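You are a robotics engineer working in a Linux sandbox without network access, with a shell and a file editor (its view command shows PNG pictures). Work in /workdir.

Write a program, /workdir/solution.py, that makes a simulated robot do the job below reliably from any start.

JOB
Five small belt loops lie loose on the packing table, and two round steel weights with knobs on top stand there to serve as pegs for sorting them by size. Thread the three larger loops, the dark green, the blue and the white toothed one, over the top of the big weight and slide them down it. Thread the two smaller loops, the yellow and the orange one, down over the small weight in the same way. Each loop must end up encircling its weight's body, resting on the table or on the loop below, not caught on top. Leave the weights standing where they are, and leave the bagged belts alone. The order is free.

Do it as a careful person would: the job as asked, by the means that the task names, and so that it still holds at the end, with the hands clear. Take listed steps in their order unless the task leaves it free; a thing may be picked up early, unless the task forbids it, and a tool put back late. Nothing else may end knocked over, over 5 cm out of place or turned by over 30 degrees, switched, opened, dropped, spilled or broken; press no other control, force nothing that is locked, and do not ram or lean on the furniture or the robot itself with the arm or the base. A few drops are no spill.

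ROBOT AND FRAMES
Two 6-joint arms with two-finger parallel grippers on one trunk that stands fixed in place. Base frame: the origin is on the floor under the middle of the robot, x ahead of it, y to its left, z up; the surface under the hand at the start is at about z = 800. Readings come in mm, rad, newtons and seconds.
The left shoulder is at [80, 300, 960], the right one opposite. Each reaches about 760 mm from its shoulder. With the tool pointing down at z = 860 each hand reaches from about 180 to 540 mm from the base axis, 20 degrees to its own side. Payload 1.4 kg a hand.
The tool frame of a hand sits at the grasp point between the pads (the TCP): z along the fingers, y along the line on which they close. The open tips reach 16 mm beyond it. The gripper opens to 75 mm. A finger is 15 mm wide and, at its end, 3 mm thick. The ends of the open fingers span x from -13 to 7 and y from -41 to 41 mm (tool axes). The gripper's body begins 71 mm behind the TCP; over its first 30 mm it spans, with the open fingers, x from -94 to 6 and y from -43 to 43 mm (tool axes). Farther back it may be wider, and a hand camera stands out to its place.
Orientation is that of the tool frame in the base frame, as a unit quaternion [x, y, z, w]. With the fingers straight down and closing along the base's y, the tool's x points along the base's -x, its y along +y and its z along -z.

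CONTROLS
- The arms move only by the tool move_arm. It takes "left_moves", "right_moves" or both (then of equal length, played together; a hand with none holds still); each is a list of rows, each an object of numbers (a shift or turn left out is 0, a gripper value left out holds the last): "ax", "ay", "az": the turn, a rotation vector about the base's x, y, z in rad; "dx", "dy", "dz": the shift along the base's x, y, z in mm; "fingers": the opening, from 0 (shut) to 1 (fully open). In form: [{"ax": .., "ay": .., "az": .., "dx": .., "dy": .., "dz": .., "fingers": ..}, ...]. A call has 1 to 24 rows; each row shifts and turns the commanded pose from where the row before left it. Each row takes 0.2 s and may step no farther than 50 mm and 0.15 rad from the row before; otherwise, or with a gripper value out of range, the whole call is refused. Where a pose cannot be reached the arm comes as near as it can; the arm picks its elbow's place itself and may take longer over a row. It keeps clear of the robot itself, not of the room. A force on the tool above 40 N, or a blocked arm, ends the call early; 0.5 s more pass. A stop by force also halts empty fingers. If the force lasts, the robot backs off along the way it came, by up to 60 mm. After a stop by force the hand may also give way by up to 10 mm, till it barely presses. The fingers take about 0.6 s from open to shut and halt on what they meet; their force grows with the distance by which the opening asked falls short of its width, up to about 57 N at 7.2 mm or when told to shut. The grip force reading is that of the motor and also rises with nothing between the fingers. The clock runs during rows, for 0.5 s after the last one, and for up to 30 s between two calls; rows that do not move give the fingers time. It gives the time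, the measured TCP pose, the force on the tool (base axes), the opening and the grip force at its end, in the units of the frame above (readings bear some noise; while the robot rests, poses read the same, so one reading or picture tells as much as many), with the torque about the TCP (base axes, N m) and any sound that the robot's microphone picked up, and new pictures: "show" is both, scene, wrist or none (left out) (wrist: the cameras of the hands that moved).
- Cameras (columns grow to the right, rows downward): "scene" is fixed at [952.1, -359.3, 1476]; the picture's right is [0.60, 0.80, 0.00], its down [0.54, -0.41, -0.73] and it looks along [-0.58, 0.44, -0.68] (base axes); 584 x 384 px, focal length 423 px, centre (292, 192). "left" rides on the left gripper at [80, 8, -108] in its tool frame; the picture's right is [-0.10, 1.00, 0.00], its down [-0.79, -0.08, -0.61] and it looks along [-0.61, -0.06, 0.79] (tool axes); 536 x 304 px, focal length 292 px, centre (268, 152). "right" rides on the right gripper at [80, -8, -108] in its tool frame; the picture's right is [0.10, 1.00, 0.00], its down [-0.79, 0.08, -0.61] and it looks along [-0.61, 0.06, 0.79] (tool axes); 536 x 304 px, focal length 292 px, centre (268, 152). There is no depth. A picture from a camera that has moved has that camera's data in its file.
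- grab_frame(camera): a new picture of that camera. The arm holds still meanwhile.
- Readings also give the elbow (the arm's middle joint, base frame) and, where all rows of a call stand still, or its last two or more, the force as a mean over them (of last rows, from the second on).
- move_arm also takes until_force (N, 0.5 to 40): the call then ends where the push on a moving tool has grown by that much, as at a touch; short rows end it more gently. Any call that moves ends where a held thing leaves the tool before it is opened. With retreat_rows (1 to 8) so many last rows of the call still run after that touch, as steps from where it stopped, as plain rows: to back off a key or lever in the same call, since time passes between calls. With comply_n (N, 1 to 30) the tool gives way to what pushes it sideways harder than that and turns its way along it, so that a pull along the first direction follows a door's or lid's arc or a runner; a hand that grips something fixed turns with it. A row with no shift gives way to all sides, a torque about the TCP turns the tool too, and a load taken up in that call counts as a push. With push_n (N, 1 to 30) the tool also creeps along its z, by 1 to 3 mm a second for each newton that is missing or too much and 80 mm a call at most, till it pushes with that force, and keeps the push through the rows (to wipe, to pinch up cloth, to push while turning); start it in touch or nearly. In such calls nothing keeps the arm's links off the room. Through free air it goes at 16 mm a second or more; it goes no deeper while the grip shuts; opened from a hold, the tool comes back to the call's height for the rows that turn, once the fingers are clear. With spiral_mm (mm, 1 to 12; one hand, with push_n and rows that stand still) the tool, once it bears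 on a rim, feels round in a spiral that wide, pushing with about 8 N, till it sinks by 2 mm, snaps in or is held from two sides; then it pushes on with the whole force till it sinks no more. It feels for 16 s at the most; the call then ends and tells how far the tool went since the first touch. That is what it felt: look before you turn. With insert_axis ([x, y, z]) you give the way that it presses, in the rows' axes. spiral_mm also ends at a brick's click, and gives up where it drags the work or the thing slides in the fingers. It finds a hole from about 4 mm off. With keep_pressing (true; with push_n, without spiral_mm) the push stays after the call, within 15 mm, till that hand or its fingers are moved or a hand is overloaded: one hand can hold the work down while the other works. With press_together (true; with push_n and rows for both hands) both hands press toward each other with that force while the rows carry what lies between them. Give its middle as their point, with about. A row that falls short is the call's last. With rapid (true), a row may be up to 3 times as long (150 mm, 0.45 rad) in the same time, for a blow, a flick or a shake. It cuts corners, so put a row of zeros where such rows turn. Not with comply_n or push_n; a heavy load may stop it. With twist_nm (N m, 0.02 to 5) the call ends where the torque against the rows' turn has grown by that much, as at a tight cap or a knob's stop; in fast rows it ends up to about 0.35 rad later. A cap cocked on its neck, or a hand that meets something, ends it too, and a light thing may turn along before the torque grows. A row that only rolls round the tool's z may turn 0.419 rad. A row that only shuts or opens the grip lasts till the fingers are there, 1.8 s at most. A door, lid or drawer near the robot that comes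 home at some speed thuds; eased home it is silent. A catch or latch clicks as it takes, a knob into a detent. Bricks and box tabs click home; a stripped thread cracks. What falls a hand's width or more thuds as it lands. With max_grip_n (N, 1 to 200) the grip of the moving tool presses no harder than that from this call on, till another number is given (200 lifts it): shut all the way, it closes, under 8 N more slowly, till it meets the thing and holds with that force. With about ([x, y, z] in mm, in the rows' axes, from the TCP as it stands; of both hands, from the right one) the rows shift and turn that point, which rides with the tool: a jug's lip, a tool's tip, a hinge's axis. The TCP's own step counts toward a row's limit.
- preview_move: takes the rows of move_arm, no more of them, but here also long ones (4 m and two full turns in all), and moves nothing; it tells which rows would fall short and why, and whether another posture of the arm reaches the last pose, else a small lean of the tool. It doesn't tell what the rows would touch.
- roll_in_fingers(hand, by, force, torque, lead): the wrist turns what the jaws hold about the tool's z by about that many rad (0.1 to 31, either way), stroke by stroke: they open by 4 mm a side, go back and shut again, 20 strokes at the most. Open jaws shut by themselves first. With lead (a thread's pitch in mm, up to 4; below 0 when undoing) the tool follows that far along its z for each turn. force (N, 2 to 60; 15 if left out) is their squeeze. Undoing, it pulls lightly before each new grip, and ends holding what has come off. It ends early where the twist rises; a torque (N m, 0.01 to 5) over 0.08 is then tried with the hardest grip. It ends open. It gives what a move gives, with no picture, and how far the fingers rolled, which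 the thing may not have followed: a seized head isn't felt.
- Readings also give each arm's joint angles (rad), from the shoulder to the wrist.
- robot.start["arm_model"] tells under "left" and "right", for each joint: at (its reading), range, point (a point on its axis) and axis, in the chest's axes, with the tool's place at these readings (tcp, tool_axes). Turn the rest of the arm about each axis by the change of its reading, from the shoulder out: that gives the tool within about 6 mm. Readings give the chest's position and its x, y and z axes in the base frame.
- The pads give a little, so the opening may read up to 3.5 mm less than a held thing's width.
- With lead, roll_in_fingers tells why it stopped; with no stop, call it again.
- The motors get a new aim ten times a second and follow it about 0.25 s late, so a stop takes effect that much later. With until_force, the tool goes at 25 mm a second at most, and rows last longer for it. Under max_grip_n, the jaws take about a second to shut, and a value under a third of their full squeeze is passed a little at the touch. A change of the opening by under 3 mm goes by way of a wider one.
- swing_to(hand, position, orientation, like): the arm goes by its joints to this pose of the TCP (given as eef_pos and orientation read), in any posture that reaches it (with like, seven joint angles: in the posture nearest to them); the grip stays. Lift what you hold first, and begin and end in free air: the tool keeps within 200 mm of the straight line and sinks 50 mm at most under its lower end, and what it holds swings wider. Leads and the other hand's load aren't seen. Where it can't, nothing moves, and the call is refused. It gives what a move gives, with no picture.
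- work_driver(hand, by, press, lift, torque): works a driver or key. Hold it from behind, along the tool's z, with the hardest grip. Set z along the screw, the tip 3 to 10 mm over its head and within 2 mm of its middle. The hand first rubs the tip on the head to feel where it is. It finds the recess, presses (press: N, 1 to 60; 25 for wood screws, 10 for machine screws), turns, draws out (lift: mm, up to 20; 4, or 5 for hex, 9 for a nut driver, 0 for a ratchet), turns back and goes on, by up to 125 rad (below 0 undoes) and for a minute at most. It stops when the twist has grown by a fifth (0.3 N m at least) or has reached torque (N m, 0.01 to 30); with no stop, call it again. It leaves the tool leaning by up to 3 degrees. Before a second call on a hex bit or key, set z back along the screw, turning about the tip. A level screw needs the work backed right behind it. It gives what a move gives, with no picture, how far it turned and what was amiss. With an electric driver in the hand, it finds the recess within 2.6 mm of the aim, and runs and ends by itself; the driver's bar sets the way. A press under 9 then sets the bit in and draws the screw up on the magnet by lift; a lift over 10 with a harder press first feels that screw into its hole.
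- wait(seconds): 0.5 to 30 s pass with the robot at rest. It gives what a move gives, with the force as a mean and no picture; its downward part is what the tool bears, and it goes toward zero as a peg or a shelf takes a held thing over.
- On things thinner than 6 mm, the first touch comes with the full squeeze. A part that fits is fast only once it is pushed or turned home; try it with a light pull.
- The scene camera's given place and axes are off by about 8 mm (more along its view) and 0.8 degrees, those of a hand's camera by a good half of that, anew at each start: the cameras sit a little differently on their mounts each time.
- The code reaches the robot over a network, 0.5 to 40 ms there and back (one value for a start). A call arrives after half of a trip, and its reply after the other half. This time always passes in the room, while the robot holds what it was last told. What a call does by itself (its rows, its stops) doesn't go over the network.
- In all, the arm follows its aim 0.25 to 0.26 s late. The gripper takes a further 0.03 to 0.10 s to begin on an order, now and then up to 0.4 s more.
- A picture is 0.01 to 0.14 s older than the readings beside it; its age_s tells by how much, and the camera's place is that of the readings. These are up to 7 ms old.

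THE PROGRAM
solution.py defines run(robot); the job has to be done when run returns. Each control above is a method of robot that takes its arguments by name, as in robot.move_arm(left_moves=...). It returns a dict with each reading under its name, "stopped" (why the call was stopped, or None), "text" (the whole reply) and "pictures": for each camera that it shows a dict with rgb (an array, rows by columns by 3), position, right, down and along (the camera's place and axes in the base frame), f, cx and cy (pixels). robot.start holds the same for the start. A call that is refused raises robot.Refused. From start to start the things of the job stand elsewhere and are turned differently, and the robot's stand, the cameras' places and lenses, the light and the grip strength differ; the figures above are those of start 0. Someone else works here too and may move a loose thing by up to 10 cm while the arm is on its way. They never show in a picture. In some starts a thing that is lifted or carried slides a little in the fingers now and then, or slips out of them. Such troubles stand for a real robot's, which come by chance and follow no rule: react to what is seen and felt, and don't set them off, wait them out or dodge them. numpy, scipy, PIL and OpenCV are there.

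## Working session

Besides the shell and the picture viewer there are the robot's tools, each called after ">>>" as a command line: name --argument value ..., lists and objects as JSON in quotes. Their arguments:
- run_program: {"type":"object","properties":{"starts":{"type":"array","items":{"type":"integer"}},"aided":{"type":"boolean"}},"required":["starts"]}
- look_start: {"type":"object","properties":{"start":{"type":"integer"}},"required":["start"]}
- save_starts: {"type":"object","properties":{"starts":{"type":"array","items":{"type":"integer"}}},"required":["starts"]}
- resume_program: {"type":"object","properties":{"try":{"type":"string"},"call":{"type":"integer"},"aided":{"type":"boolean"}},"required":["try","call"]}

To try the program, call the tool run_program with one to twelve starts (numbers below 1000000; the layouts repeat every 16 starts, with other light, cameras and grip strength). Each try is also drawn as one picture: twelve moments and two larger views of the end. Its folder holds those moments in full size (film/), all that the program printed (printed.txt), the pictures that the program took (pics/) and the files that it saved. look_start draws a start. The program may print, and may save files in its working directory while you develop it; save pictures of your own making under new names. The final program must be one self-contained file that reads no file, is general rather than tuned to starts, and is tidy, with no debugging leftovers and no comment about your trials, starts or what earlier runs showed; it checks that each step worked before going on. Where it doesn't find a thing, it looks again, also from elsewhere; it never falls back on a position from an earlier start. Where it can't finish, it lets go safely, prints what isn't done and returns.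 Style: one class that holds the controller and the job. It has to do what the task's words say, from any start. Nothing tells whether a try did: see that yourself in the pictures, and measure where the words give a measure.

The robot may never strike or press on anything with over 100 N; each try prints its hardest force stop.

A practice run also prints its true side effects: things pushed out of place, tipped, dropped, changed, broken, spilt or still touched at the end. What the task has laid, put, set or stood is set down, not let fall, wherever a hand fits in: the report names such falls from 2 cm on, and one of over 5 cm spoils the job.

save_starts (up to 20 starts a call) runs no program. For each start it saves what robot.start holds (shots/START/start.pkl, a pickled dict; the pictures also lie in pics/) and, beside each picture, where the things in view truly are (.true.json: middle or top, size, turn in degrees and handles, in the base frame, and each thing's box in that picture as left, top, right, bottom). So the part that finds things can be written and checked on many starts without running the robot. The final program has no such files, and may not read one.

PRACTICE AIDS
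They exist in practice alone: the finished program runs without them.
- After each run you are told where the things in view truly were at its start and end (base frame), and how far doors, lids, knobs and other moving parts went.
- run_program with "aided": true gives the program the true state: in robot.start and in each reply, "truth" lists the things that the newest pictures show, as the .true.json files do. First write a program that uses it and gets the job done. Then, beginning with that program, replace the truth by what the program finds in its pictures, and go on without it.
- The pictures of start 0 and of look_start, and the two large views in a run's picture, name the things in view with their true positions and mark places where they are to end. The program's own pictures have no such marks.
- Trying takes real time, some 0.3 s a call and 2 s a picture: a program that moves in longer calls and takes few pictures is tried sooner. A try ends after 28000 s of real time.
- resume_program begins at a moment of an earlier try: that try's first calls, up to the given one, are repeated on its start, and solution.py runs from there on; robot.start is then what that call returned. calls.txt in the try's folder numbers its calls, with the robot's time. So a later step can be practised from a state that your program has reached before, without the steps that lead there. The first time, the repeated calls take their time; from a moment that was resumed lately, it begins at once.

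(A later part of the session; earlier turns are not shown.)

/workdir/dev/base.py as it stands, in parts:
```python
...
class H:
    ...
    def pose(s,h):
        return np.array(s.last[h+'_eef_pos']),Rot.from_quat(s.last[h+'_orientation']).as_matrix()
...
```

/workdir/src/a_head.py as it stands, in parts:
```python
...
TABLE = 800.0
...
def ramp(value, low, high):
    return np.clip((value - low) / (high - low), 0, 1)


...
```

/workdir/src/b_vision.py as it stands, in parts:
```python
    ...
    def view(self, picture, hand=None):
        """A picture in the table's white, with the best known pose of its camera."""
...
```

View /workdir/view/s.png

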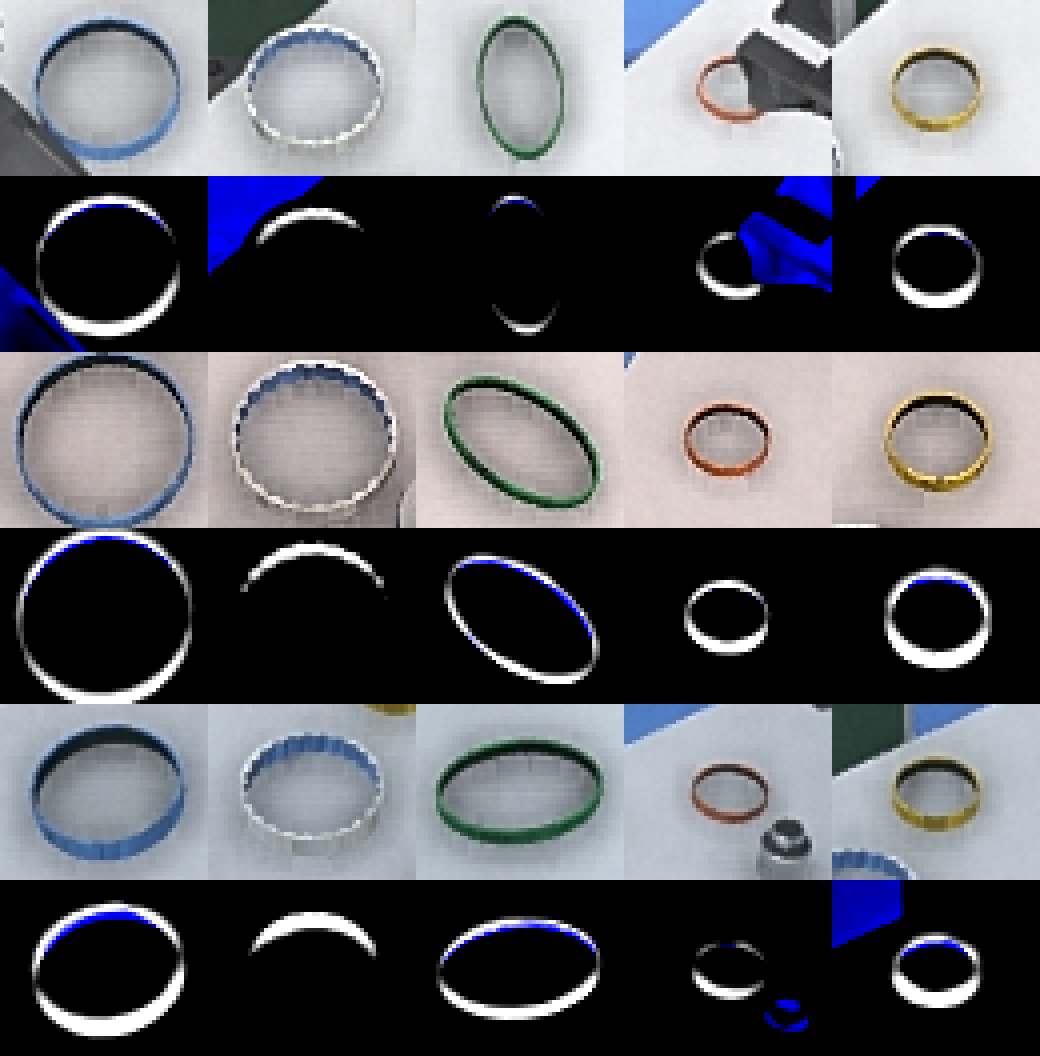

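```bash
cd /workdir; ls; ls dev src runs | head -120; cat src/a_head.py; cat src/b_vision.py
```

```text
dev
pics
runs
shots
solution.py
src
start0
view
dev:
base.py
cal1.pkl
cal1.py
cal2.pkl
cal2.py
cal3.py
cal4.py
crop.py
e1.py
e10.py
e11.py
e12.py
e13.py
e2.py
e3.py
e4.py
e5.py
e6.py
e7.py
e8.py
e9.py
fr.py
kin.py
mk.sh
per.py
sheet.py
show.sh
t_crop.py
t_scene.py
vis0.py

runs:
002_start0
003_start0
004_start0
005_start0
006_start0
007_start0
008_start8
009_start8
010_start8
011_start8
012_start8
013_start8
014_start8
015_start0
016_start8
017_start3
018_start21
018_start34
018_start47
018_start8

src:
a_head.py
b_vision.py
"""Sort five belt loops onto two check weights.

Each loop is pinched by its wall, carried over its weight and lowered under
the hand camera, which sees loop and weight together. Lengths are in mm, poses
are 4 x 4 matrices, and a thing's frame lies in the middle of its underside.
"""
import cv2
import numpy as np
from numpy.linalg import inv, norm
from scipy.spatial.transform import Rotation

TABLE = 800.0
HANDS = {"left": 1, "right": -1}

# Outer half axes, height, wall thickness, hue in degrees, weight; in the order of work.
LOOPS = {
    "blue": dict(axes=(45, 45), height=15.5, wall=2.3, hue=212, weight="big"),
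    "white": dict(axes=(45, 45), height=16.0, wall=3.7, hue=215, weight="big"),
    "green": dict(axes=(41.5, 24.7), height=12.6, wall=2.3, hue=140, weight="big"),
    "orange": dict(axes=(27, 27), height=7.6, wall=2.3, hue=22, weight="small"),
    "yellow": dict(axes=(30, 30), height=11.8, wall=2.3, hue=48, weight="small"),
}
# Radius and height of the rims of a weight: foot, shoulder, neck and knob.
RIMS = np.array([(28.9, 1.5), (28.9, 42.4), (27.3, 44.1), (11.2, 44.6), (11.2, 57.2),
                 (18.7, 57.3), (18.7, 64.3), (17.0, 66.0)])
WEIGHTS = {name: dict(axes=(28.9 * scale,) * 2, height=66 * scale, shoulder=44.1 * scale,
                      knob=18.7 * scale, rims=RIMS * scale)
           for name, scale in (("big", 1.0), ("small", 0.585))}
THINGS = {**LOOPS, **WEIGHTS}

DOWN = np.diag([-1.0, 1.0, -1.0, 1.0])
TIP = np.array([7.0, 0.0, 16.0])    # the corner of the fingertips that is lowest when the tool leans
TRAVEL = TABLE + 88                 # height at which the fingertips pass over everything
GAPE = 28.0                         # opening with which the fingers straddle a wall


def rigid(shift=(0, 0, 0), turn=(0, 0, 0)):
    """Pose, or stack of poses, from shifts and rotation vectors."""
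    shift, turn = np.broadcast_arrays(np.array(shift, float), np.array(turn, float))
    pose = np.tile(np.eye(4), shift.shape[:-1] + (1, 1))
    matrices = Rotation.from_rotvec(np.array(turn).reshape(-1, 3)).as_matrix()
    pose[..., :3, :3] = matrices.reshape(shift.shape + (3,))
    pose[..., :3, 3] = shift
    return pose


def offset(pose, origin):
    """Shift and rotation vector, in base axes, that lead from origin to pose."""
    turn = pose[..., :3, :3] @ origin[..., :3, :3].swapaxes(-1, -2)
    turn = Rotation.from_matrix(turn.reshape(-1, 3, 3)).as_rotvec().reshape(turn.shape[:-1])
    return np.concatenate([pose[..., :3, 3] - origin[..., :3, 3], turn], axis=-1)


def displaced(pose, change):
    """The pose shifted and turned about its own origin: the inverse of offset."""
    change = np.asarray(change, float)
    result = rigid(turn=change[..., 3:]) @ pose
    result[..., :3, 3] = pose[..., :3, 3] + change[..., :3]
    return result


def apply(pose, points):
    return points @ pose[..., :3, :3].swapaxes(-1, -2) + pose[..., None, :3, 3]


def ramp(value, low, high):
    return np.clip((value - low) / (high - low), 0, 1)


def sample(image, pixels):
    """Bilinear samples of an image at a two-dimensional array of (column, row) pairs."""
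    return cv2.remap(image, pixels.astype(np.float32), None, cv2.INTER_LINEAR)


class Setback(Exception):
    """A step did not work out; the message tells how."""


class LoopSorter:
    # ---------------------------------------------------------------- shapes

    @staticmethod
    def distance(name, points):
        """Rough signed distance from points, in a thing's frame, to that thing."""
        thing = THINGS[name]
        x, y, z = np.moveaxis(points, -1, 0)
        if name in WEIGHTS:
            beside = np.hypot(x, y) - np.interp(z, thing["rims"][:, 1], thing["rims"][:, 0])
            over_body = np.maximum(np.hypot(x, y) - thing["axes"][0], z - thing["shoulder"])
            beside = np.where(z > thing["shoulder"], np.minimum(beside, over_body), beside)
        else:
            a, b = thing["axes"]
            scale = np.hypot(x / a, y / b) + 1e-9
            outside = (scale - 1) * scale / (np.hypot(x / a ** 2, y / b ** 2) + 1e-9 / b)
            beside = np.maximum(outside, -outside - thing["wall"])
        return np.maximum(beside, np.maximum(z - thing["height"], -z))

    @staticmethod
    def thickness(up):
        """Thickness of a finger at this distance from its end."""
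        return 3 + 0.4 * up + 0.3 * np.maximum(up - 20, 0)

    @staticmethod
    def contour(name, eye):
        """Edge points of a thing seen from eye, in its frame.

        Rows hold the point, a point farther along the edge, a point on the edge's coloured
        side, and the cue that marks this side: 0 none, 1 the hue, 2 the hue or the dark lining.
        """
        thing = THINGS[name]
        a, b = thing["axes"]

        def at(angle, inset, z):
            return np.c_[(a - inset) * np.cos(angle), (b - inset) * np.sin(angle), z + 0 * angle]

        if name in WEIGHTS:
            rims = [(a - r, z, 0, 0, (0, 0)) for r, z in thing["rims"]]
            flank, flank_cue = thing["rims"][1, 1], 0
        else:
            flank, wall = thing["height"], thing["wall"]
            if name == "white":
                inset, cues, flank_cue = wall, [(0, -1), (-1, 0), (0, 1), (-1, 1)], 0
            else:
                inset, cues, flank_cue = wall / 2, [(1, -1), (-1, 2), (1, -1), (-1, 2)], 1
            rims = [(d, z, inset, abs(z - 1.2), cue) for (d, z), cue in
                    zip([(0, 0), (0, flank), (wall, flank), (wall, 0)], cues)]
        rows = []
        for inset, z, marked_inset, marked_z, (near_cue, far_cue) in rims:
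            count = int(np.clip(60 * (a - inset) / a, 24, 60))
            angle = (np.arange(count) + 0.5) * 2 * np.pi / count
            point, ahead = at(angle, inset, z), at(angle + 0.02, inset, z)
            cue = np.where(np.cross(ahead - point, eye - point)[:, 2] < 0, near_cue, far_cue)
            rows.append(np.c_[point, ahead, at(angle, marked_inset, marked_z), cue][cue >= 0])
        half = np.arccos(min(1, 1 / np.hypot(eye[0] / a, eye[1] / b)))
        z = np.linspace(0.15, 0.85, max(2, int(8 * flank / a))) * flank
        for side in (-half, half):
            angle = np.arctan2(eye[1] / b, eye[0] / a) + side + 0 * z
            rows.append(np.c_[at(angle, 0, z), at(angle, 0, z + 1), at(angle, 1, z), flank_cue + 0 * z])
        return np.vstack(rows)

    # ---------------------------------------------------------------- seeing

    def view(self, picture, hand=None):
        """A picture in the table's white, with the best known pose of its camera."""
        rgb = picture["rgb"].astype(np.float32)
        grey = rgb.mean(axis=2)
        plain = (np.ptp(rgb, axis=2) < 0.2 * (grey + 20)) & (grey >= np.percentile(grey, 55))
        image = cv2.GaussianBlur(rgb / np.median(rgb[plain], axis=0), (0, 0), 0.7)
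        pose = rigid(picture["position"])
        axes = np.c_[picture["right"], picture["down"], picture["along"]]
        pose[:3, :3] = Rotation.from_matrix(axes).as_matrix()
        view = dict(image=image, hsv=cv2.cvtColor(image, cv2.COLOR_RGB2HSV), pose=pose, hand=hand,
                    f=picture["f"], centre=np.array([picture["cx"], picture["cy"]]) - 0.5)
        if hand:
            view["tool"] = self.tool(hand)
            view["pose"] = view["tool"] @ inv(self.measured(hand)) @ pose
        return view

    @staticmethod
    def project(view, points):
        local = apply(inv(view["pose"]), points)
        return view["f"] * local[..., :2] / np.maximum(local[..., 2:], 1) + view["centre"]

    @staticmethod
    def cues(view, name):
        """Two maps: where the picture has the thing's hue, and where that or a dark lining."""
        if name not in view:
            hue, saturation, value = cv2.split(view["hsv"])
            tint = 0 * hue
            if name in LOOPS:
                away = np.abs((hue - LOOPS[name]["hue"] + 180) % 360 - 180)
                tint = ramp(saturation, 0.15, 0.35) * ramp(value, 0.1, 0.2) * ramp(away, 24, 12)
            view[name] = np.dstack([tint, np.maximum(tint, ramp(value, 0.42, 0.25))])
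        return view[name]

    def outline(self, view, name, pose, occlusion=True):
        """Visible edge points of a thing: base points, pixels, outward normals and cues."""
        eye = view["pose"][:3, 3]
        rows = self.contour(name, apply(inv(pose), eye[None])[0])
        points, ahead, marked = (apply(pose, rows[:, i:i + 3]) for i in (0, 3, 6))
        pixels = self.project(view, points)
        normals = (self.project(view, ahead) - pixels)[:, ::-1] * (1, -1)
        normals /= norm(normals, axis=1, keepdims=True) + 1e-9
        normals[((self.project(view, marked) - pixels) * normals).sum(axis=1) > 0] *= -1
        toward = (eye - points) / norm(eye - points, axis=1, keepdims=True)
        rays = points[:, None] + toward[:, None] * np.arange(1.5, 110, 0.9)[:, None]
        seen = self.distance(name, apply(inv(pose), rays)).min(axis=1) > -0.3
        if occlusion:
            size = view["image"].shape[1::-1]
            seen &= ((pixels > 4) & (pixels < np.subtract(size, 5))).all(axis=1)
            for other, place in self.place.items():
                if other != name and norm(place[:3, 3] - pose[:3, 3]) < 160:
                    seen &= self.distance(other, apply(inv(place), rays)).min(axis=1) > 0.6
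        if occlusion and view["hand"]:
            rays = eye - toward[:, None] * np.minimum(
                np.arange(30, 160, 2.0), norm(eye - points, axis=1)[:, None])[..., None]
            x, y, z = np.moveaxis(apply(inv(view["tool"]), rays), -1, 0)
            up, out = TIP[2] + 3 - z, np.abs(y) - self.opening(view["hand"]) / 2
            finger = (out > -3) & (out < self.thickness(up) + 2) | (up > 80)
            seen &= ~(finger & (up > 0) & (x < TIP[0] + 3) & (x > -8 - up)).any(axis=1)
        return points[seen], pixels[seen], normals[seen], rows[seen, 9].astype(int)

    def edges(self, view, name, pixels, normals, cue, reach):
        """For each outline point, the offset to the fitting edge within reach, and its weight."""
        steps = np.arange(-reach - 2.5, reach + 2.6, 0.5)
        lines = pixels[:, None] + normals[:, None] * steps[:, None]
        across = 1.5 * (normals[:, ::-1] * (1, -1))[:, None]
        colour, mark = (sum(sample(image, lines + side * across) for side in (-1, 0, 1)) / 3
                        for image in (view["image"], self.cues(view, name)))
        each, steps = np.arange(len(pixels)), steps[5:-5]
        mark = mark[each, :, np.maximum(cue - 1, 0)]
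        gate = np.where(cue[:, None] > 0, ramp(mark[:, :-10] - mark[:, 10:], 0.15, 0.65), 1)
        trend = colour[:, 8:] - colour[:, :-8]
        trend /= np.sqrt(3) * norm(trend, axis=2, keepdims=True) + 1e-6
        slope = np.maximum(((colour[:, 5:-3] - colour[:, 3:-5]) * trend).sum(axis=2), 0)
        before, middle, after = slope[:, :-2], slope[:, 1:-1], slope[:, 2:]
        strength = np.where(cue[:, None] > 0, middle, np.sqrt(np.minimum(middle, 0.08)))
        merit = gate * strength * (middle > before) * (middle >= after) * np.exp(-(steps / reach) ** 2)
        best = each, merit.argmax(axis=1)
        bend = np.minimum(before[best] - 2 * middle[best] + after[best], -1e-9)
        shift = steps[best[1]] + np.clip(0.25 * (before[best] - after[best]) / bend, -0.5, 0.5)
        weight = np.where(cue > 0, ramp(middle[best], 0.015, 0.055), ramp(middle[best], 0.005, 0.02))
        return shift, weight * gate[best] * (merit[best] > 0)

    def refine(self, view, name, pose, prior, spread, reaches):
        """Pull a thing's outline onto the edges; gives the pose and the share that fits."""
        for reach in reaches:
            points, pixels, normals, cue = self.outline(view, name, pose)
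            if len(points) < 30:
                return pose, 0.0
            shift, weight = self.edges(view, name, pixels, normals, cue, reach)
            trust = weight * np.where(cue > 0, 1, 0.6 * (reach < 6))
            pull = np.stack([((self.project(view, points + 0.1 * axis) - pixels) * normals).sum(axis=1)
                             for axis in np.eye(3)], axis=1) / 0.1
            jacobian = np.c_[pull, np.cross(points - pose[:3, 3], pull)]
            change = np.zeros(6)
            for _ in range(8):
                rest = shift - jacobian @ change
                weighted = jacobian.T * trust / (1 + (rest / (0.4 * reach)) ** 2)
                change = np.linalg.solve(weighted @ jacobian + np.diag(spread ** -2),
                                         weighted @ shift - offset(pose, prior) / spread ** 2)
            pose = displaced(pose, change)
        slack = np.where((name == "white") & (cue > 0), 2.0, 1.2)
        return pose, float((weight * np.exp(-(rest / slack) ** 2)).sum() / (len(points) + 10))

    def search(self, view, name, prior, spread):
        """The few shifts of the prior pose at which the outline runs best along edges."""
        points, _, normals, cue = self.outline(view, name, prior, occlusion=False)
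        pixel = norm(prior[:3, 3] - view["pose"][:3, 3]) / view["f"]
        tint, lined = cv2.split(self.cues(view, name))
        if name in LOOPS:
            points, normals = points[cue > 0], normals[cue > 0]
            blur = float(np.clip(1.5 / pixel, 1, 3))
            nearby = cv2.dilate(tint, np.ones((int(20 / pixel) + 1,) * 2))
            field = cv2.GaussianBlur(tint if name == "white" else lined * nearby, (0, 0), blur)
        else:
            field = view["image"].mean(axis=2)
        slopes = np.dstack([cv2.Sobel(field, -1, 1, 0), cv2.Sobel(field, -1, 0, 1)]) / 8
        if name in WEIGHTS:
            foreign = np.maximum(lined, ramp(view["hsv"][..., 1], 0.2, 0.35))
            slopes *= 1 - cv2.dilate(foreign, np.ones((5, 5)))[..., None]
        shifts = self.random.standard_normal((6000, 3)) * spread[:3]
        slopes = sample(slopes, self.project(view, points + shifts[:, None]))
        along = (slopes * normals).sum(axis=2)
        if name in LOOPS:
            score = np.clip(-5 * blur * along, 0, 1).mean(axis=1)
        else:
            score = (along ** 2 / ((slopes ** 2).sum(axis=2) + 0.008 ** 2)).mean(axis=1)
        score -= 0.005 * ((shifts / spread[:3]) ** 2).sum(axis=1)
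        centres, found = self.project(view, prior[:3, 3] + shifts), []
        for _ in range(3):
            best = score.argmax()
            found.append(rigid(shifts[best]) @ prior)
            score[norm(centres - centres[best], axis=1) < 4] = -np.inf
        return found

    def match(self, view, name, prior, spread):
        """Best pose of a thing near the prior one, and the share of its outline that fits."""
        spread = np.array(spread, float)
        pixel = norm(prior[:3, 3] - view["pose"][:3, 3]) / view["f"]
        reaches = (3, 2, 2, 1.5) if name in WEIGHTS or pixel > 1.2 else (12, 8, 5, 3, 2, 1.5)
        fits = [self.refine(view, name, pose, prior, spread, reaches)
                for pose in [prior] + self.search(view, name, prior, spread)]
        return max(fits, key=lambda fit: fit[1] - 0.003 * norm(offset(fit[0], prior) / spread) ** 2)

    def bare(self, view):
        """Map of where the picture shows nothing but table."""
        _, saturation, value = cv2.split(view["hsv"])
        return ramp(saturation, 0.25, 0.12) * ramp(value, 0.45, 0.65)

    def discover(self, view, name):
        """Look for a thing all over the table; gives its pose or None."""
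        thing, cell = THINGS[name], 4.0
        grid = np.stack(np.meshgrid(np.arange(180, 880, cell), np.arange(-560, 560, cell),
                                    [TABLE + thing["height"] / 2]), axis=-1)[:, :, 0]
        pixels = self.project(view, grid)
        bare = sample(self.bare(view), pixels)
        if name in LOOPS:
            likeness = sample(self.cues(view, name), pixels)[..., 0]
        else:
            _, saturation, value = cv2.split(sample(view["hsv"], pixels))
            level = cv2.morphologyEx(value, cv2.MORPH_CLOSE, np.ones((35, 35)))
            likeness = ramp(value / (level + 1e-3), 0.92, 0.7) * ramp(value, 0.25, 0.4)
            likeness *= ramp(saturation, 0.25, 0.12)
        size = thing["axes"][0] / cell
        inside = sample(np.ones_like(view["hsv"][..., 0]), pixels)
        around = (cv2.GaussianBlur(bare, (0, 0), size + 4)
                  / (cv2.GaussianBlur(inside, (0, 0), size + 4) + 1e-3))
        score = cv2.GaussianBlur(likeness, (0, 0), 0.8 * size) * ramp(around, 0.5, 0.8)
        for other, place in self.place.items():
            if other != name and (name in WEIGHTS or {name, other} == {"white", "blue"}):
                if other in WEIGHTS or other not in self.threaded:
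                    score[norm(grid[..., :2] - place[:2, 3], axis=-1) < THINGS[other]["axes"][0]] = 0
        loose = (8, 0.04) if view["hand"] else (4, 0.01)
        best, floor = (None, 0.0), max(0.01, 0.25 * score.max())
        while score.max() > floor and best[1] < 0.7:
            spot = grid.reshape(-1, 3)[score.argmax()]
            score[norm(grid - spot, axis=-1) < thing["axes"][0] + 20] = 0
            for yaw in np.arange(0, np.pi, np.pi / 6) if name == "green" else [0]:
                prior = rigid([*spot[:2], TABLE], [0, 0, yaw])
                spread = [14, 14, loose[0], loose[1], loose[1], 0.3 if name == "green" else 1e-3]
                best = max(best, self.match(view, name, prior, spread), key=lambda fit: fit[1])
        self.share = best[1]
        return best[0] if best[1] > 0.45 else None
```

```bash
cd /workdir; cat dev/kin.py; cat dev/t_scene.py; cat dev/base.py; cat dev/mk.sh; cat dev/per.py
```

```text
import numpy as np
from scipy.spatial.transform import Rotation as Rot
def rv(v): return Rot.from_rotvec(v).as_matrix()
class Arm:
    def __init__(s, model, chest):
        s.idx=[0,1,3,4,5,6]
        s.at=np.array(model['at'])[s.idx]; s.rng=np.array(model['range'])[s.idx]
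        s.pt=np.array(model['point'])[s.idx]+chest; ax=np.array(model['axis'])[s.idx]
        s.ax=ax/np.linalg.norm(ax,axis=1)[:,None]
        s.tcp=np.array(model['tcp'])+chest; s.R=Rot.from_matrix(np.array(model['tool_axes']).T).as_matrix()
    def fk(s,q,jac=False):
        R=np.eye(3); t=np.zeros(3); P=[];A=[]
        for i in range(6):
            P.append(R@s.pt[i]+t); A.append(R@s.ax[i])
            r=rv(s.ax[i]*(q[i]-s.at[i])); t=t+R@(s.pt[i]-r@s.pt[i]); R=R@r
        p=R@s.tcp+t; Rt=R@s.R
        if not jac: return p,Rt
        P=np.array(P);A=np.array(A)
        return p,Rt,np.vstack([np.cross(A,p-P).T,A.T]),P
    def ik(s,p,R,q=None):
        q=(s.at if q is None else q).copy()
        for it in range(80):
            p0,R0,J,_=s.fk(q,True)
            e=np.r_[p-p0,200*Rot.from_matrix(R@R0.T).as_rotvec()]
            if np.linalg.norm(e)<0.05: break
            J=J.copy();J[3:]*=200
            dq=np.linalg.solve(J.T@J+100*np.eye(6),J.T@e)
            dq*=min(1,0.3/np.abs(dq).max())
            q=np.clip(q+dq,s.rng[:,0],s.rng[:,1])
        return q,np.linalg.norm(e)
DOWN=np.diag([-1.,1,-1])
def tool(yaw,pitch,roll=0):
    return rv([0,0,yaw])@rv([0,-pitch,0])@rv([roll,0,0])@DOWN
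import sys,glob,json,pickle,time,os
src=open('src/a_head.py').read()+open('src/b_vision.py').read()
exec(src)
sys.path.insert(0,'dev'); from per import key
np.set_printoptions(precision=1,suppress=True,linewidth=200)
def cases(args):
    for d in args:
        if os.path.exists(d+'/start.pkl'):
            st=pickle.load(open(d+'/start.pkl','rb')); yield d,st['pictures']['scene'],json.load(open(glob.glob(d+'/pics/*scene*.true.json')[0]))['things']
        else:
            for tag,r,cmd in pickle.load(open(d+'/log.pkl','rb')):
                if tag=='clear': yield d,r['pictures']['scene'],r['truth']
for d,pic,tr in cases(sys.argv[1:]):
    S=LoopSorter.__new__(LoopSorter); S.place={}; S.threaded=[]; S.random=np.random.default_rng(0)
    t0=time.time(); v=S.view(pic); T={key(t):t for t in tr if key(t)}; out=[]; E={}; Q={}
    for k in THINGS:
        p=S.discover(v,k); Q[k]=S.share
        if p is not None:
            S.place[k]=p
            if k in T: E[k]=p[:2,3]-T[k]['centre'][:2]
    med=np.median(list(E.values()),axis=0)
    for k in THINGS:
        out.append('%s %.2f %s'%(k[:3],Q[k],'%.0f'%norm(E[k]-med) if k in E else ('FALSE?' if k in S.place else 'MISS' if k in T else '-')))
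    y=(np.degrees(np.arctan2(*S.place['green'][1::-1,0]))-T['green']['yaw']+90)%180-90 if 'green' in E else 99
    print(d[-7:],med,'|'.join(out),'yaw %.0f'%y,'%.0fs'%(time.time()-t0))
import os, pickle, time, cv2
class H:
    def __init__(s, robot):
        s.r=robot; s.last=robot.start; s.n=0; s.log=[]
        s.arm={h:Arm(robot.start['arm_model'][h],np.array(robot.start['chest position'])) for h in ('left','right')} if 'arm_model' in robot.start else None
        s.cmd={h:s.pose(h) for h in ('left','right')}
        s.rec('start',robot.start)
    def rec(s,tag,r):
        s.last=r
        s.log.append((tag,{k:v for k,v in r.items()},dict(s.cmd)))
        return r
    def save(s): pickle.dump(s.log,open('log.pkl','wb'))
    def pose(s,h):
        return np.array(s.last[h+'_eef_pos']),Rot.from_quat(s.last[h+'_orientation']).as_matrix()
    def go(s,h,p,R=None,f=None,step=35,ang=0.12,still=1,tag='',**kw):
        p0,R0=s.cmd[h]; p=np.array(p,float); R=R0 if R is None else R
        w=Rot.from_matrix(R@R0.T).as_rotvec(); d=p-p0
        n=max(1,int(np.ceil(max(np.linalg.norm(d)/step,np.linalg.norm(w)/ang))))
        row=dict(dx=d[0]/n,dy=d[1]/n,dz=d[2]/n,ax=w[0]/n,ay=w[1]/n,az=w[2]/n)
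        if f is not None: row['fingers']=f
        rows=[row]*n+[{'dx':0}]*still
        while rows:
            k=dict(kw)
            if len(rows)>24: k.pop('show',None)
            r=s.r.move_arm(**{h+'_moves':rows[:24]},**k); rows=rows[24:]
            if r['stopped']: break
        s.cmd[h]=(p,R)
        s.rec(tag,r)
        pm,Rm=s.pose(h)
        if r['stopped']: s.cmd[h]=(pm,Rm)
        print(tag,h,'t',r['time'],'aim',np.round(p,1),'err',np.round(pm-p,1),'rot',np.round(np.degrees(Rot.from_matrix(Rm@R.T).as_rotvec()),1),'F',r[h+'_wrist_force'],'op',r[h+'_opening'],r[h+'_gripper_force'],r['stopped'] or '')
        return r
    def radial(s,h,p):
        return np.arctan2(p[1]-(300 if h=='left' else -300),p[0]-60)
    def shot(s,c,tag=''):
        r=s.r.grab_frame(camera=c); s.log.append((tag,dict(r),dict(s.cmd))); return r
rad=np.radians
def tr(r,name,pr=True):
    for t in r.get('truth',[]):
        if name in t['name']:
            if pr: print('   ',t)
            return t
def find(s,h,name):
    for k in range(4):
        t=tr(s.shot(h),name) or tr(s.shot('scene'),name)
        if t: return t
        p,R=s.cmd[h]; s.go(h,p-70*np.array([np.cos(s.radial(h,p)),np.sin(s.radial(h,p)),-0.4]))
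def minpitch(s,h,p,y,lo=25):
    for a in range(lo,60,2):
        if s.arm[h].ik(np.array(p)+15*np.array([np.cos(s.radial(h,p)),np.sin(s.radial(h,p)),0]),tool(y,rad(a)))[1]<0.5: return rad(a)
    return rad(60)
def servo(s,h,p,R=None,n=2,**kw):
    p=np.array(p,float)
    r=s.go(h,p,R,**{k:v for k,v in kw.items() if k!='show'})
    for i in range(n):
        e=p-s.pose(h)[0]
        if np.linalg.norm(e)<1.5: break
        r=s.go(h,s.cmd[h][0]+e,R,still=2)
    if kw.get('show'): r=s.go(h,s.cmd[h][0],R,still=0,show=kw['show'])
    return r
def big(r):
    return [t for t in r.get('truth',[]) if t['name']=='check weight' and t['size'][0]>50]
def brief(s,h,name='green',cam=None):
    r=s.shot(cam or h); t=tr(r,name,False); b=big(r)
    print('      ',name,t and (t['centre'],t['yaw'],t['tilt'],t['foot_top_z'],t['size']),'W',b and (b[0]['centre'],b[0]['tilt']))
    return t
#!/bin/bash
cd /workdir/dev; cat kin.py base.py $1 > ../solution.py
import numpy as np, cv2, pickle, glob
from scipy.spatial.transform import Rotation as Rot
from scipy.optimize import least_squares
np.set_printoptions(precision=2,suppress=True,linewidth=200)
def ring(w,h): return [(0,0),(0,h),(-w,h),(-w,0)]
SH={'blue':dict(ab=[45,45],prof=ring(2.3,15),hue=212),
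    'white':dict(ab=[45,45],prof=ring(3.3,16),hue=215),
    'green':dict(ab=[41.5,24.7],prof=ring(2.3,12.5),hue=140),
    'yellow':dict(ab=[30,30],prof=ring(2.2,12),hue=48),
    'orange':dict(ab=[27,27],prof=ring(2.3,7.7),hue=22),
    'big':dict(ab=[29,29],prof=[(-1,0),(0,42),(-2,44),(-18,44),(-11,57),(-11,64.5),(-12.5,66)],solid=[(0,0),(0,42),(-2,44),(-18,44.01),(-18,57),(-11,57.01),(-11,64.5),(-12.5,66)]),
    'small':dict(ab=[16.8,16.8],prof=[(-.6,0),(0,24.5),(-1.2,25.7),(-10.5,25.7),(-6.4,33),(-6.4,38),(-7.3,39)],solid=[(0,0),(0,24.5),(-1.2,25.7),(-10.5,25.71),(-10.5,33),(-6.4,33.01),(-6.4,38),(-7.3,39)])}
def key(t):
    n=t['name']
    if n=='check weight': return 'big' if t['size'][0]>50 else 'small'
    return {'90 mm flat belt':'blue','90 mm timing belt':'white','green belt':'green','60 mm flat belt':'yellow','54 mm flat belt':'orange'}.get(n)
def T(p=(0,0,0),w=(0,0,0)):
    M=np.eye(4); M[:3,:3]=Rot.from_rotvec(w).as_matrix(); M[:3,3]=p; return M
inv=np.linalg.inv
def ap(M,P): return P@M[:3,:3].T+M[:3,3]
def campose(pic):
    M=np.eye(4); M[:3,:3]=Rot.from_matrix(np.array([pic['right'],pic['down'],pic['along']]).T).as_matrix(); M[:3,3]=pic['position']; return M
def proj(pic,P): return P[...,:2]/np.maximum(P[...,2:],1)*pic['f']+[pic['cx']-.5,pic['cy']-.5]
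def tpose(t): return T([t['centre'][0],t['centre'][1],t['foot_top_z'][0]],[0,0,np.radians(t['yaw'])])
def inside(k,P,m=-0.3):
    s=SH[k]; a,b=s['ab']; z=P[...,2]
    rho=np.hypot(P[...,0]/a,P[...,1]/b)+1e-9
    d=(rho-1)*rho/np.maximum(np.hypot(P[...,0]/a/a,P[...,1]/b/b),1e-9)
    if 'solid' in s:
        pr=np.array(s['solid']); return (z>0)&(z<pr[-1,1]+m)&(d<np.interp(z,pr[:,1],pr[:,0])+m)
    return (z>-m)&(z<s['prof'][1][1]+m)&(d<m)&(d>s['prof'][2][0]-m)
def contour(k,C,n=48):
    """rows: point(3), tangent(3), point on the marked side(3), class, id, angle"""
    s=SH[k]; a,b=s['ab']; t=(np.arange(n)+.5)*2*np.pi/n; rows=[]
    at=lambda t,d,z:np.c_[(a+d)*np.cos(t),(b+d)*np.sin(t),z+0*t]
    h=s['prof'][1][1]; w=s['prof'][2][0]
    for i,(d,z) in enumerate(s['prof']):
        p=at(t,d,z); dd=at(t+.01,d,z)-at(t-.01,d,z); dd/=np.linalg.norm(dd,axis=1)[:,None]
        near=np.cross(dd,C-p)[:,2]<0
        if 'hue' not in s: cl=0*t
        elif k=='white': cl=[np.where(near,0,-1),np.where(near,-1,0),np.where(near,0,1),np.where(near,-1,1)][i]
        else: cl=[np.where(near,1,-1),np.where(near,-1,2),np.where(near,1,-1),np.where(near,-1,2)][i]
        rows.append(np.c_[p,dd,at(t,w if k=='white' else w/2,z+(1 if z==0 else -1)*(1 if k=='white' else -w/2)),cl,i+0*t,t][cl>=0])
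    rho=np.hypot(C[0]/a,C[1]/b)
    if rho>1.05:
        zz=np.linspace(.15*h,.85*h,max(2,int(h/a*n/8)))
        for sg in (-1,1):
            u=np.arctan2(C[1]/b,C[0]/a)+sg*np.arccos(1/rho)+0*zz
            rows.append(np.c_[at(u,0,zz),0*zz,0*zz,1+0*zz,at(u,-1,zz),('hue' in s and k!='white')+0*zz,-1+0*zz,u])
    return np.vstack(rows)
def finger(P,op,m=0):
    up=16-P[...,2]+m; y=np.abs(P[...,1])-op/2
    th=3+.4*up+.35*np.maximum(up-20,0)
    return (up>0)&(P[...,0]<7+m)&(P[...,0]>-8-up)&(((y>-m)&(y<th+m))|(up>80))
def visible(pic,k,P,poses,tool=None,op=0):
    Pc=ap(poses[k],P); L=np.linalg.norm(Pc,axis=1)
    ray=Pc[:,None]*(1-np.arange(1.5,140,.9)[None,:,None]/L[:,None,None]).clip(0)
    hid=np.zeros(len(P),bool)
    for j,M in poses.items():
        if np.linalg.norm(M[:3,3]-poses[k][:3,3])<200: hid|=inside(j,ap(inv(M),ray),-.3 if j==k else .8).any(1)
    if tool is not None:
        ray=Pc[:,None]*(np.arange(30,160,2.)[None,:,None]/L[:,None,None]).clip(0,1)
        hid|=finger(ap(inv(tool),ray),op,2).any(1)
    uv=proj(pic,Pc); H,W=pic['rgb'].shape[:2]
    return ~hid&(Pc[:,2]>20)&(uv[:,0]>4)&(uv[:,0]<W-5)&(uv[:,1]>4)&(uv[:,1]<H-5)
def sample(im,uv):
    sh=uv.shape[:-1]; u=uv.astype(np.float32).reshape(-1,2); n=len(u); w=1024; pad=(-n)%w
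    u=np.vstack([u,np.zeros((pad,2),np.float32)]).reshape(-1,w,2)
    o=cv2.remap(im,u,None,cv2.INTER_LINEAR,borderMode=cv2.BORDER_REPLICATE)
    return o.reshape(-1,*im.shape[2:])[:n].reshape(*sh,*im.shape[2:])
def prep(pic):
    if 'im' in pic: return pic
    a=pic['rgb'].astype(np.float32); g=a.mean(2); sat=(a.max(2)-a.min(2))/(g+20)
    tab=np.median(a[(sat<.2)&(g>np.percentile(g,55))],axis=0)
    im=cv2.GaussianBlur(a/tab,(0,0),.7); pic['im']=im
    hsv=cv2.cvtColor(im,cv2.COLOR_RGB2HSV); pic['hsv']=hsv
    return pic
def hue(pic,h,wd=14):
    hsv=pic['hsv']; dh=(hsv[...,0]-h+180)%360-180
    return (np.clip((hsv[...,1]-.15)/.2,0,1)*np.clip((hsv[...,2]-.1)/.1,0,1)*np.clip(2-np.abs(dh)/wd,0,1)).astype(np.float32)
def maps(pic,k):
    if k not in pic:
        dark=np.clip((.42-pic['hsv'][...,2])/.17,0,1)
        m=hue(pic,SH[k]['hue']) if 'hue' in SH[k] else 0*dark
        pic[k]=np.dstack([pic['im'],m,np.maximum(m,dark)]).astype(np.float32)
    return pic[k]
def measure(pic,k,poses,reach,tool=None,op=0,n=48):
    Z=contour(k,inv(poses[k])[:3,3],n); Z=Z[visible(pic,k,Z[:,:3],poses,tool,op)]
    if reach>5 and k=='white': Z=Z[Z[:,9]>0]
    if len(Z)==0: return None
    P=Z[:,:3]; cl=Z[:,9].astype(int)
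    uv=proj(pic,ap(poses[k],P)); t=proj(pic,ap(poses[k],P+Z[:,3:6]))-uv; t/=np.linalg.norm(t,axis=1)[:,None]+1e-9; N=np.c_[t[:,1],-t[:,0]]
    N*=np.where(((proj(pic,ap(poses[k],Z[:,6:9]))-uv)*N).sum(1)>0,-1,1)[:,None]
    s=np.arange(-reach-2.5,reach+2.51,.5); m=maps(pic,k)
    U=uv[:,None,None]+N[:,None,None]*s[None,:,None,None]+t[:,None,None]*np.array([-1.5,0,1.5])[None,None,:,None]
    pr=sample(m[...,:3],U).mean(2); mk=sample(np.ascontiguousarray(m[...,3:]),U).mean(2)
    r=np.arange(len(P)); mk=mk[r,:,np.maximum(cl-1,0)]
    gate=np.where(cl[:,None]>0,np.clip((mk[:,:-10]-mk[:,10:]-.15)/.5,0,1),1)
    u=pr[:,8:]-pr[:,:-8]; u/=np.linalg.norm(u,axis=2,keepdims=True)+1e-6; g=np.maximum(((pr[:,5:-3]-pr[:,3:-5])*u).sum(2),0)/3**.5; s=s[5:-5]
    peak=(g[:,1:-1]>=g[:,2:])&(g[:,1:-1]>g[:,:-2])
    sc=peak*gate*np.where(cl[:,None]>0,g[:,1:-1],np.minimum(g[:,1:-1],.08)**.5)*np.exp(-.5*(s/(reach*.7))**2)
    j=sc.argmax(1); g0,g1,g2=g[r,j],g[r,j+1],g[r,j+2]
    off=s[j]+.25*(g0-g2)/np.minimum(g0-2*g1+g2,-1e-9)
    w=np.where(cl>0,np.clip((g1-.015)/.04,0,1),np.clip((g1-.004)/.02,0,1)*.6)*(sc.max(1)>0)*gate[r,j]
    off=np.where(w>0,off,0)
    return dict(P=P,e=uv+N*off[:,None],N=N,w=w,I=Z[:,10].astype(int),A=Z[:,11],off=off,g=g1,cl=cl)
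def refine(pic,f,x0,sig,names,reaches=(4,3,2,1.5),tool=None,op=0,mean=None):
    x=np.array(x0,float); mean=x.copy() if mean is None else mean
    for reach in reaches:
        poses=f(x); M={k:measure(pic,k,poses,reach,tool,op) for k in names if reach<=5 or 'hue' in SH[k]}; M={k:m for k,m in M.items() if m}
        def res(x):
            ps=f(x); out=[]
            for k,m in M.items():
                r=((proj(pic,ap(ps[k],m['P']))-m['e'])*m['N']).sum(1); c=reach*.4
                out.append(m['w']**.5*c*np.sign(r)*np.log1p((r/c)**2)**.5/1.0)
            return np.concatenate(out+[(x-mean)/sig])
        o=least_squares(res,x,x_scale=sig,method='lm',max_nfev=100); x=o.x
    return x,M,o
def clean(pic): return {k:pic[k] for k in ('rgb','position','right','down','along','f','cx','cy')}
def draw(pic,M,z=2):
    a=cv2.resize(pic['rgb'][...,::-1].copy(),None,fx=z,fy=z,interpolation=cv2.INTER_CUBIC)
    for k,m in M.items():
        for e,N,o,w in zip(m['e'],m['N'],m['off'],m['w']):
            p=(e-N*o+.5)*z-.5; cv2.circle(a,(int(round(p[0])),int(round(p[1]))),1,(0,0,255) if (abs(o)>1 or w<.2) else (255,0,255),-1)
    return a
def walls(k,C,n=24):
    s=SH[k]; a,b=s['ab']; h=s['prof'][1][1]; w=s['prof'][2][0]; t=(np.arange(n)+.5)*2*np.pi/n
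    out=np.vstack([np.c_[a*np.cos(t),b*np.sin(t),np.full(n,z*h)] for z in (.2,.5,.8)])
    inn=np.vstack([np.c_[(a+w)*np.cos(t),(b+w)*np.sin(t),np.full(n,z*h)] for z in (.2,.5,.8)])
    return out,inn
def load(d):
    out=[]
    for tag,r,cmd in pickle.load(open(d+'/log.pkl','rb')):
        for c,p in (r.get('pictures') or {}).items(): out.append((tag,c,p,r))
    return out
def toolpose(r,h):
    M=np.eye(4); M[:3,:3]=Rot.from_quat(r[h+'_orientation']).as_matrix(); M[:3,3]=r[h+'_eef_pos']; return M
```

```bash
cd /workdir; python3 - <<'E'
import re
s=open('src/b_vision.py').read()
s=s.replace("""tint = ramp(saturation, 0.15, 0.35) * ramp(value, 0.1, 0.2) * ramp(away, 24, 12)""","""pale = 0.15 if view["near"] else 0.07
                tint = ramp(saturation, pale, 2.3 * pale) * ramp(value, 0.1, 0.2) * ramp(away, 24, 12)""")
s=s.replace("""f=picture["f"], centre=np.array([picture["cx"], picture["cy"]]) - 0.5)""","""f=picture["f"], centre=np.array([picture["cx"], picture["cy"]]) - 0.5,
                    near=pose[2, 3] < TABLE + 300)""")
s=s.replace("""gate = np.where(cue[:, None] > 0, ramp(mark[:, :-10] - mark[:, 10:], 0.15, 0.65), 1)""","""rise = np.maximum(mark[:, :-10], mark[:, 3:-7]) - mark[:, 10:]
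        gate = np.where(cue[:, None] > 0, ramp(rise, 0.15, 0.65), 1)""")
open('src/b_vision.py','w').write(s)
E
time python3 dev/t_scene.py shots/{0..15} runs/018_start*
```

```text
shots/0 [-1.2 14.7] blu 0.80 1|whi 0.67 0|gre 0.82 1|ora 0.85 5|yel 0.76 2|big 0.78 1|sma 0.80 3 yaw -0 3s
shots/1 [4.5 4.4] blu 0.77 0|whi 0.67 0|gre 0.78 1|ora 0.85 1|yel 0.75 0|big 0.70 3|sma 0.82 1 yaw -2 3s
shots/2 [-15.2  10.8] blu 0.82 4|whi 0.70 0|gre 0.85 2|ora 0.84 4|yel 0.74 1|big 0.71 5|sma 0.79 2 yaw -1 2s
shots/3 [13.1  5.1] blu 0.72 1|whi 0.68 0|gre 0.78 2|ora 0.47 1|yel 0.65 1|big 0.70 2|sma 0.74 1 yaw -2 3s
shots/4 [-2.7 -0.7] blu 0.80 1|whi 0.68 1|gre 0.85 1|ora 0.80 2|yel 0.73 1|big 0.78 2|sma 0.74 2 yaw 1 2s
shots/5 [-2.3 11.3] blu 0.80 0|whi 0.72 2|gre 0.83 0|ora 0.85 2|yel 0.75 1|big 0.75 3|sma 0.82 2 yaw 0 2s
shots/6 [-7.6  3.6] blu 0.63 4|whi 0.70 1|gre 0.78 4|ora 0.77 3|yel 0.66 1|big 0.71 0|sma 0.76 5 yaw -2 3s
shots/7 [11.8 -2.9] blu 0.68 5|whi 0.61 6|gre 0.74 6|ora 0.56 6|yel 0.57 1|big 0.67 3|sma 0.69 175 yaw 3 13s
shots/8 [ 5.  26.9] blu 0.74 2|whi 0.71 140|gre 0.57 2|ora 0.56 3|yel 0.77 0|big 0.72 0|sma 0.77 4 yaw 0 14s
shots/9 [-14.5   5.1] blu 0.78 4|whi 0.71 136|gre 0.86 4|ora 0.85 4|yel 0.75 0|big 0.73 4|sma 0.77 3 yaw 1 3s
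hots/10 [-16.8  24.9] blu 0.79 1|whi 0.66 125|gre 0.86 1|ora 0.86 8|yel 0.76 3|big 0.74 1|sma 0.83 7 yaw -1 4s
hots/11 [ 17.1 -10.9] blu 0.70 0|whi 0.66 125|gre 0.85 3|ora 0.27 MISS|yel 0.76 2|big 0.74 0|sma 0.76 1 yaw 0 3s
hots/12 [40.5 -1. ] blu 0.80 6|whi 0.68 3|gre 0.83 7|ora 0.80 1|yel 0.73 2|big 0.77 0|sma 0.80 1 yaw 1 3s
hots/13 [-20.8  36.4] blu 0.77 15|whi 0.58 4|gre 0.78 16|ora 0.82 16|yel 0.75 5|big 0.74 9|sma 0.86 7 yaw -0 3s
hots/14 [-5.3 -2.5] blu 0.76 3|whi 0.66 0|gre 0.76 3|ora 0.81 2|yel 0.60 1|big 0.65 2|sma 0.71 4 yaw -1 10s
hots/15 [-10.3   0.4] blu 0.82 4|whi 0.74 150|gre 0.84 7|ora 0.83 6|yel 0.82 3|big 0.73 4|sma 0.81 7 yaw 0 2s
start21 [4.1 0.5] blu 0.66 1|whi 0.63 129|gre 0.72 3|ora 0.79 5|yel 0.59 0|big 0.67 1|sma 0.74 3 yaw -1 12s
start21 [ 4.1 -0.6] blu 0.66 3|whi 0.63 128|gre 0.72 4|ora 0.79 3|yel 0.60 1|big 0.68 2|sma 0.75 2 yaw -1 12s
start34 [-5.4 -2.7] blu 0.80 2|whi 0.69 0|gre 0.87 2|ora 0.85 2|yel 0.75 0|big 0.72 3|sma 0.80 2 yaw -1 3s
start34 [-5.4 -2.6] blu 0.81 2|whi 0.68 1|gre 0.87 2|ora 0.85 2|yel 0.75 0|big 0.68 2|sma 0.80 2 yaw -1 10s
start47 [26.6 -2. ] blu 0.80 6|whi 0.69 0|gre 0.86 6|ora 0.82 1|yel 0.78 1|big 0.78 2|sma 0.82 1 yaw 0 3s
start47 [26.1 -1.7] blu 0.80 6|whi 0.70 1|gre 0.86 5|ora 0.82 2|yel 0.76 1|big 0.77 2|sma 0.82 1 yaw 0 3s
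_start8 [ 6.1 26.4] blu 0.80 1|whi 0.75 140|gre 0.57 0|ora 0.81 5|yel 0.77 2|big 0.73 1|sma 0.79 5 yaw 1 12s
_start8 [ 6.1 26.6] blu 0.80 1|whi 0.74 140|gre 0.55 0|ora 0.82 5|yel 0.77 2|big 0.73 1|sma 0.79 5 yaw 0 15s
real	2m24.776s
user	2m16.902s
sys	0m10.880s
```

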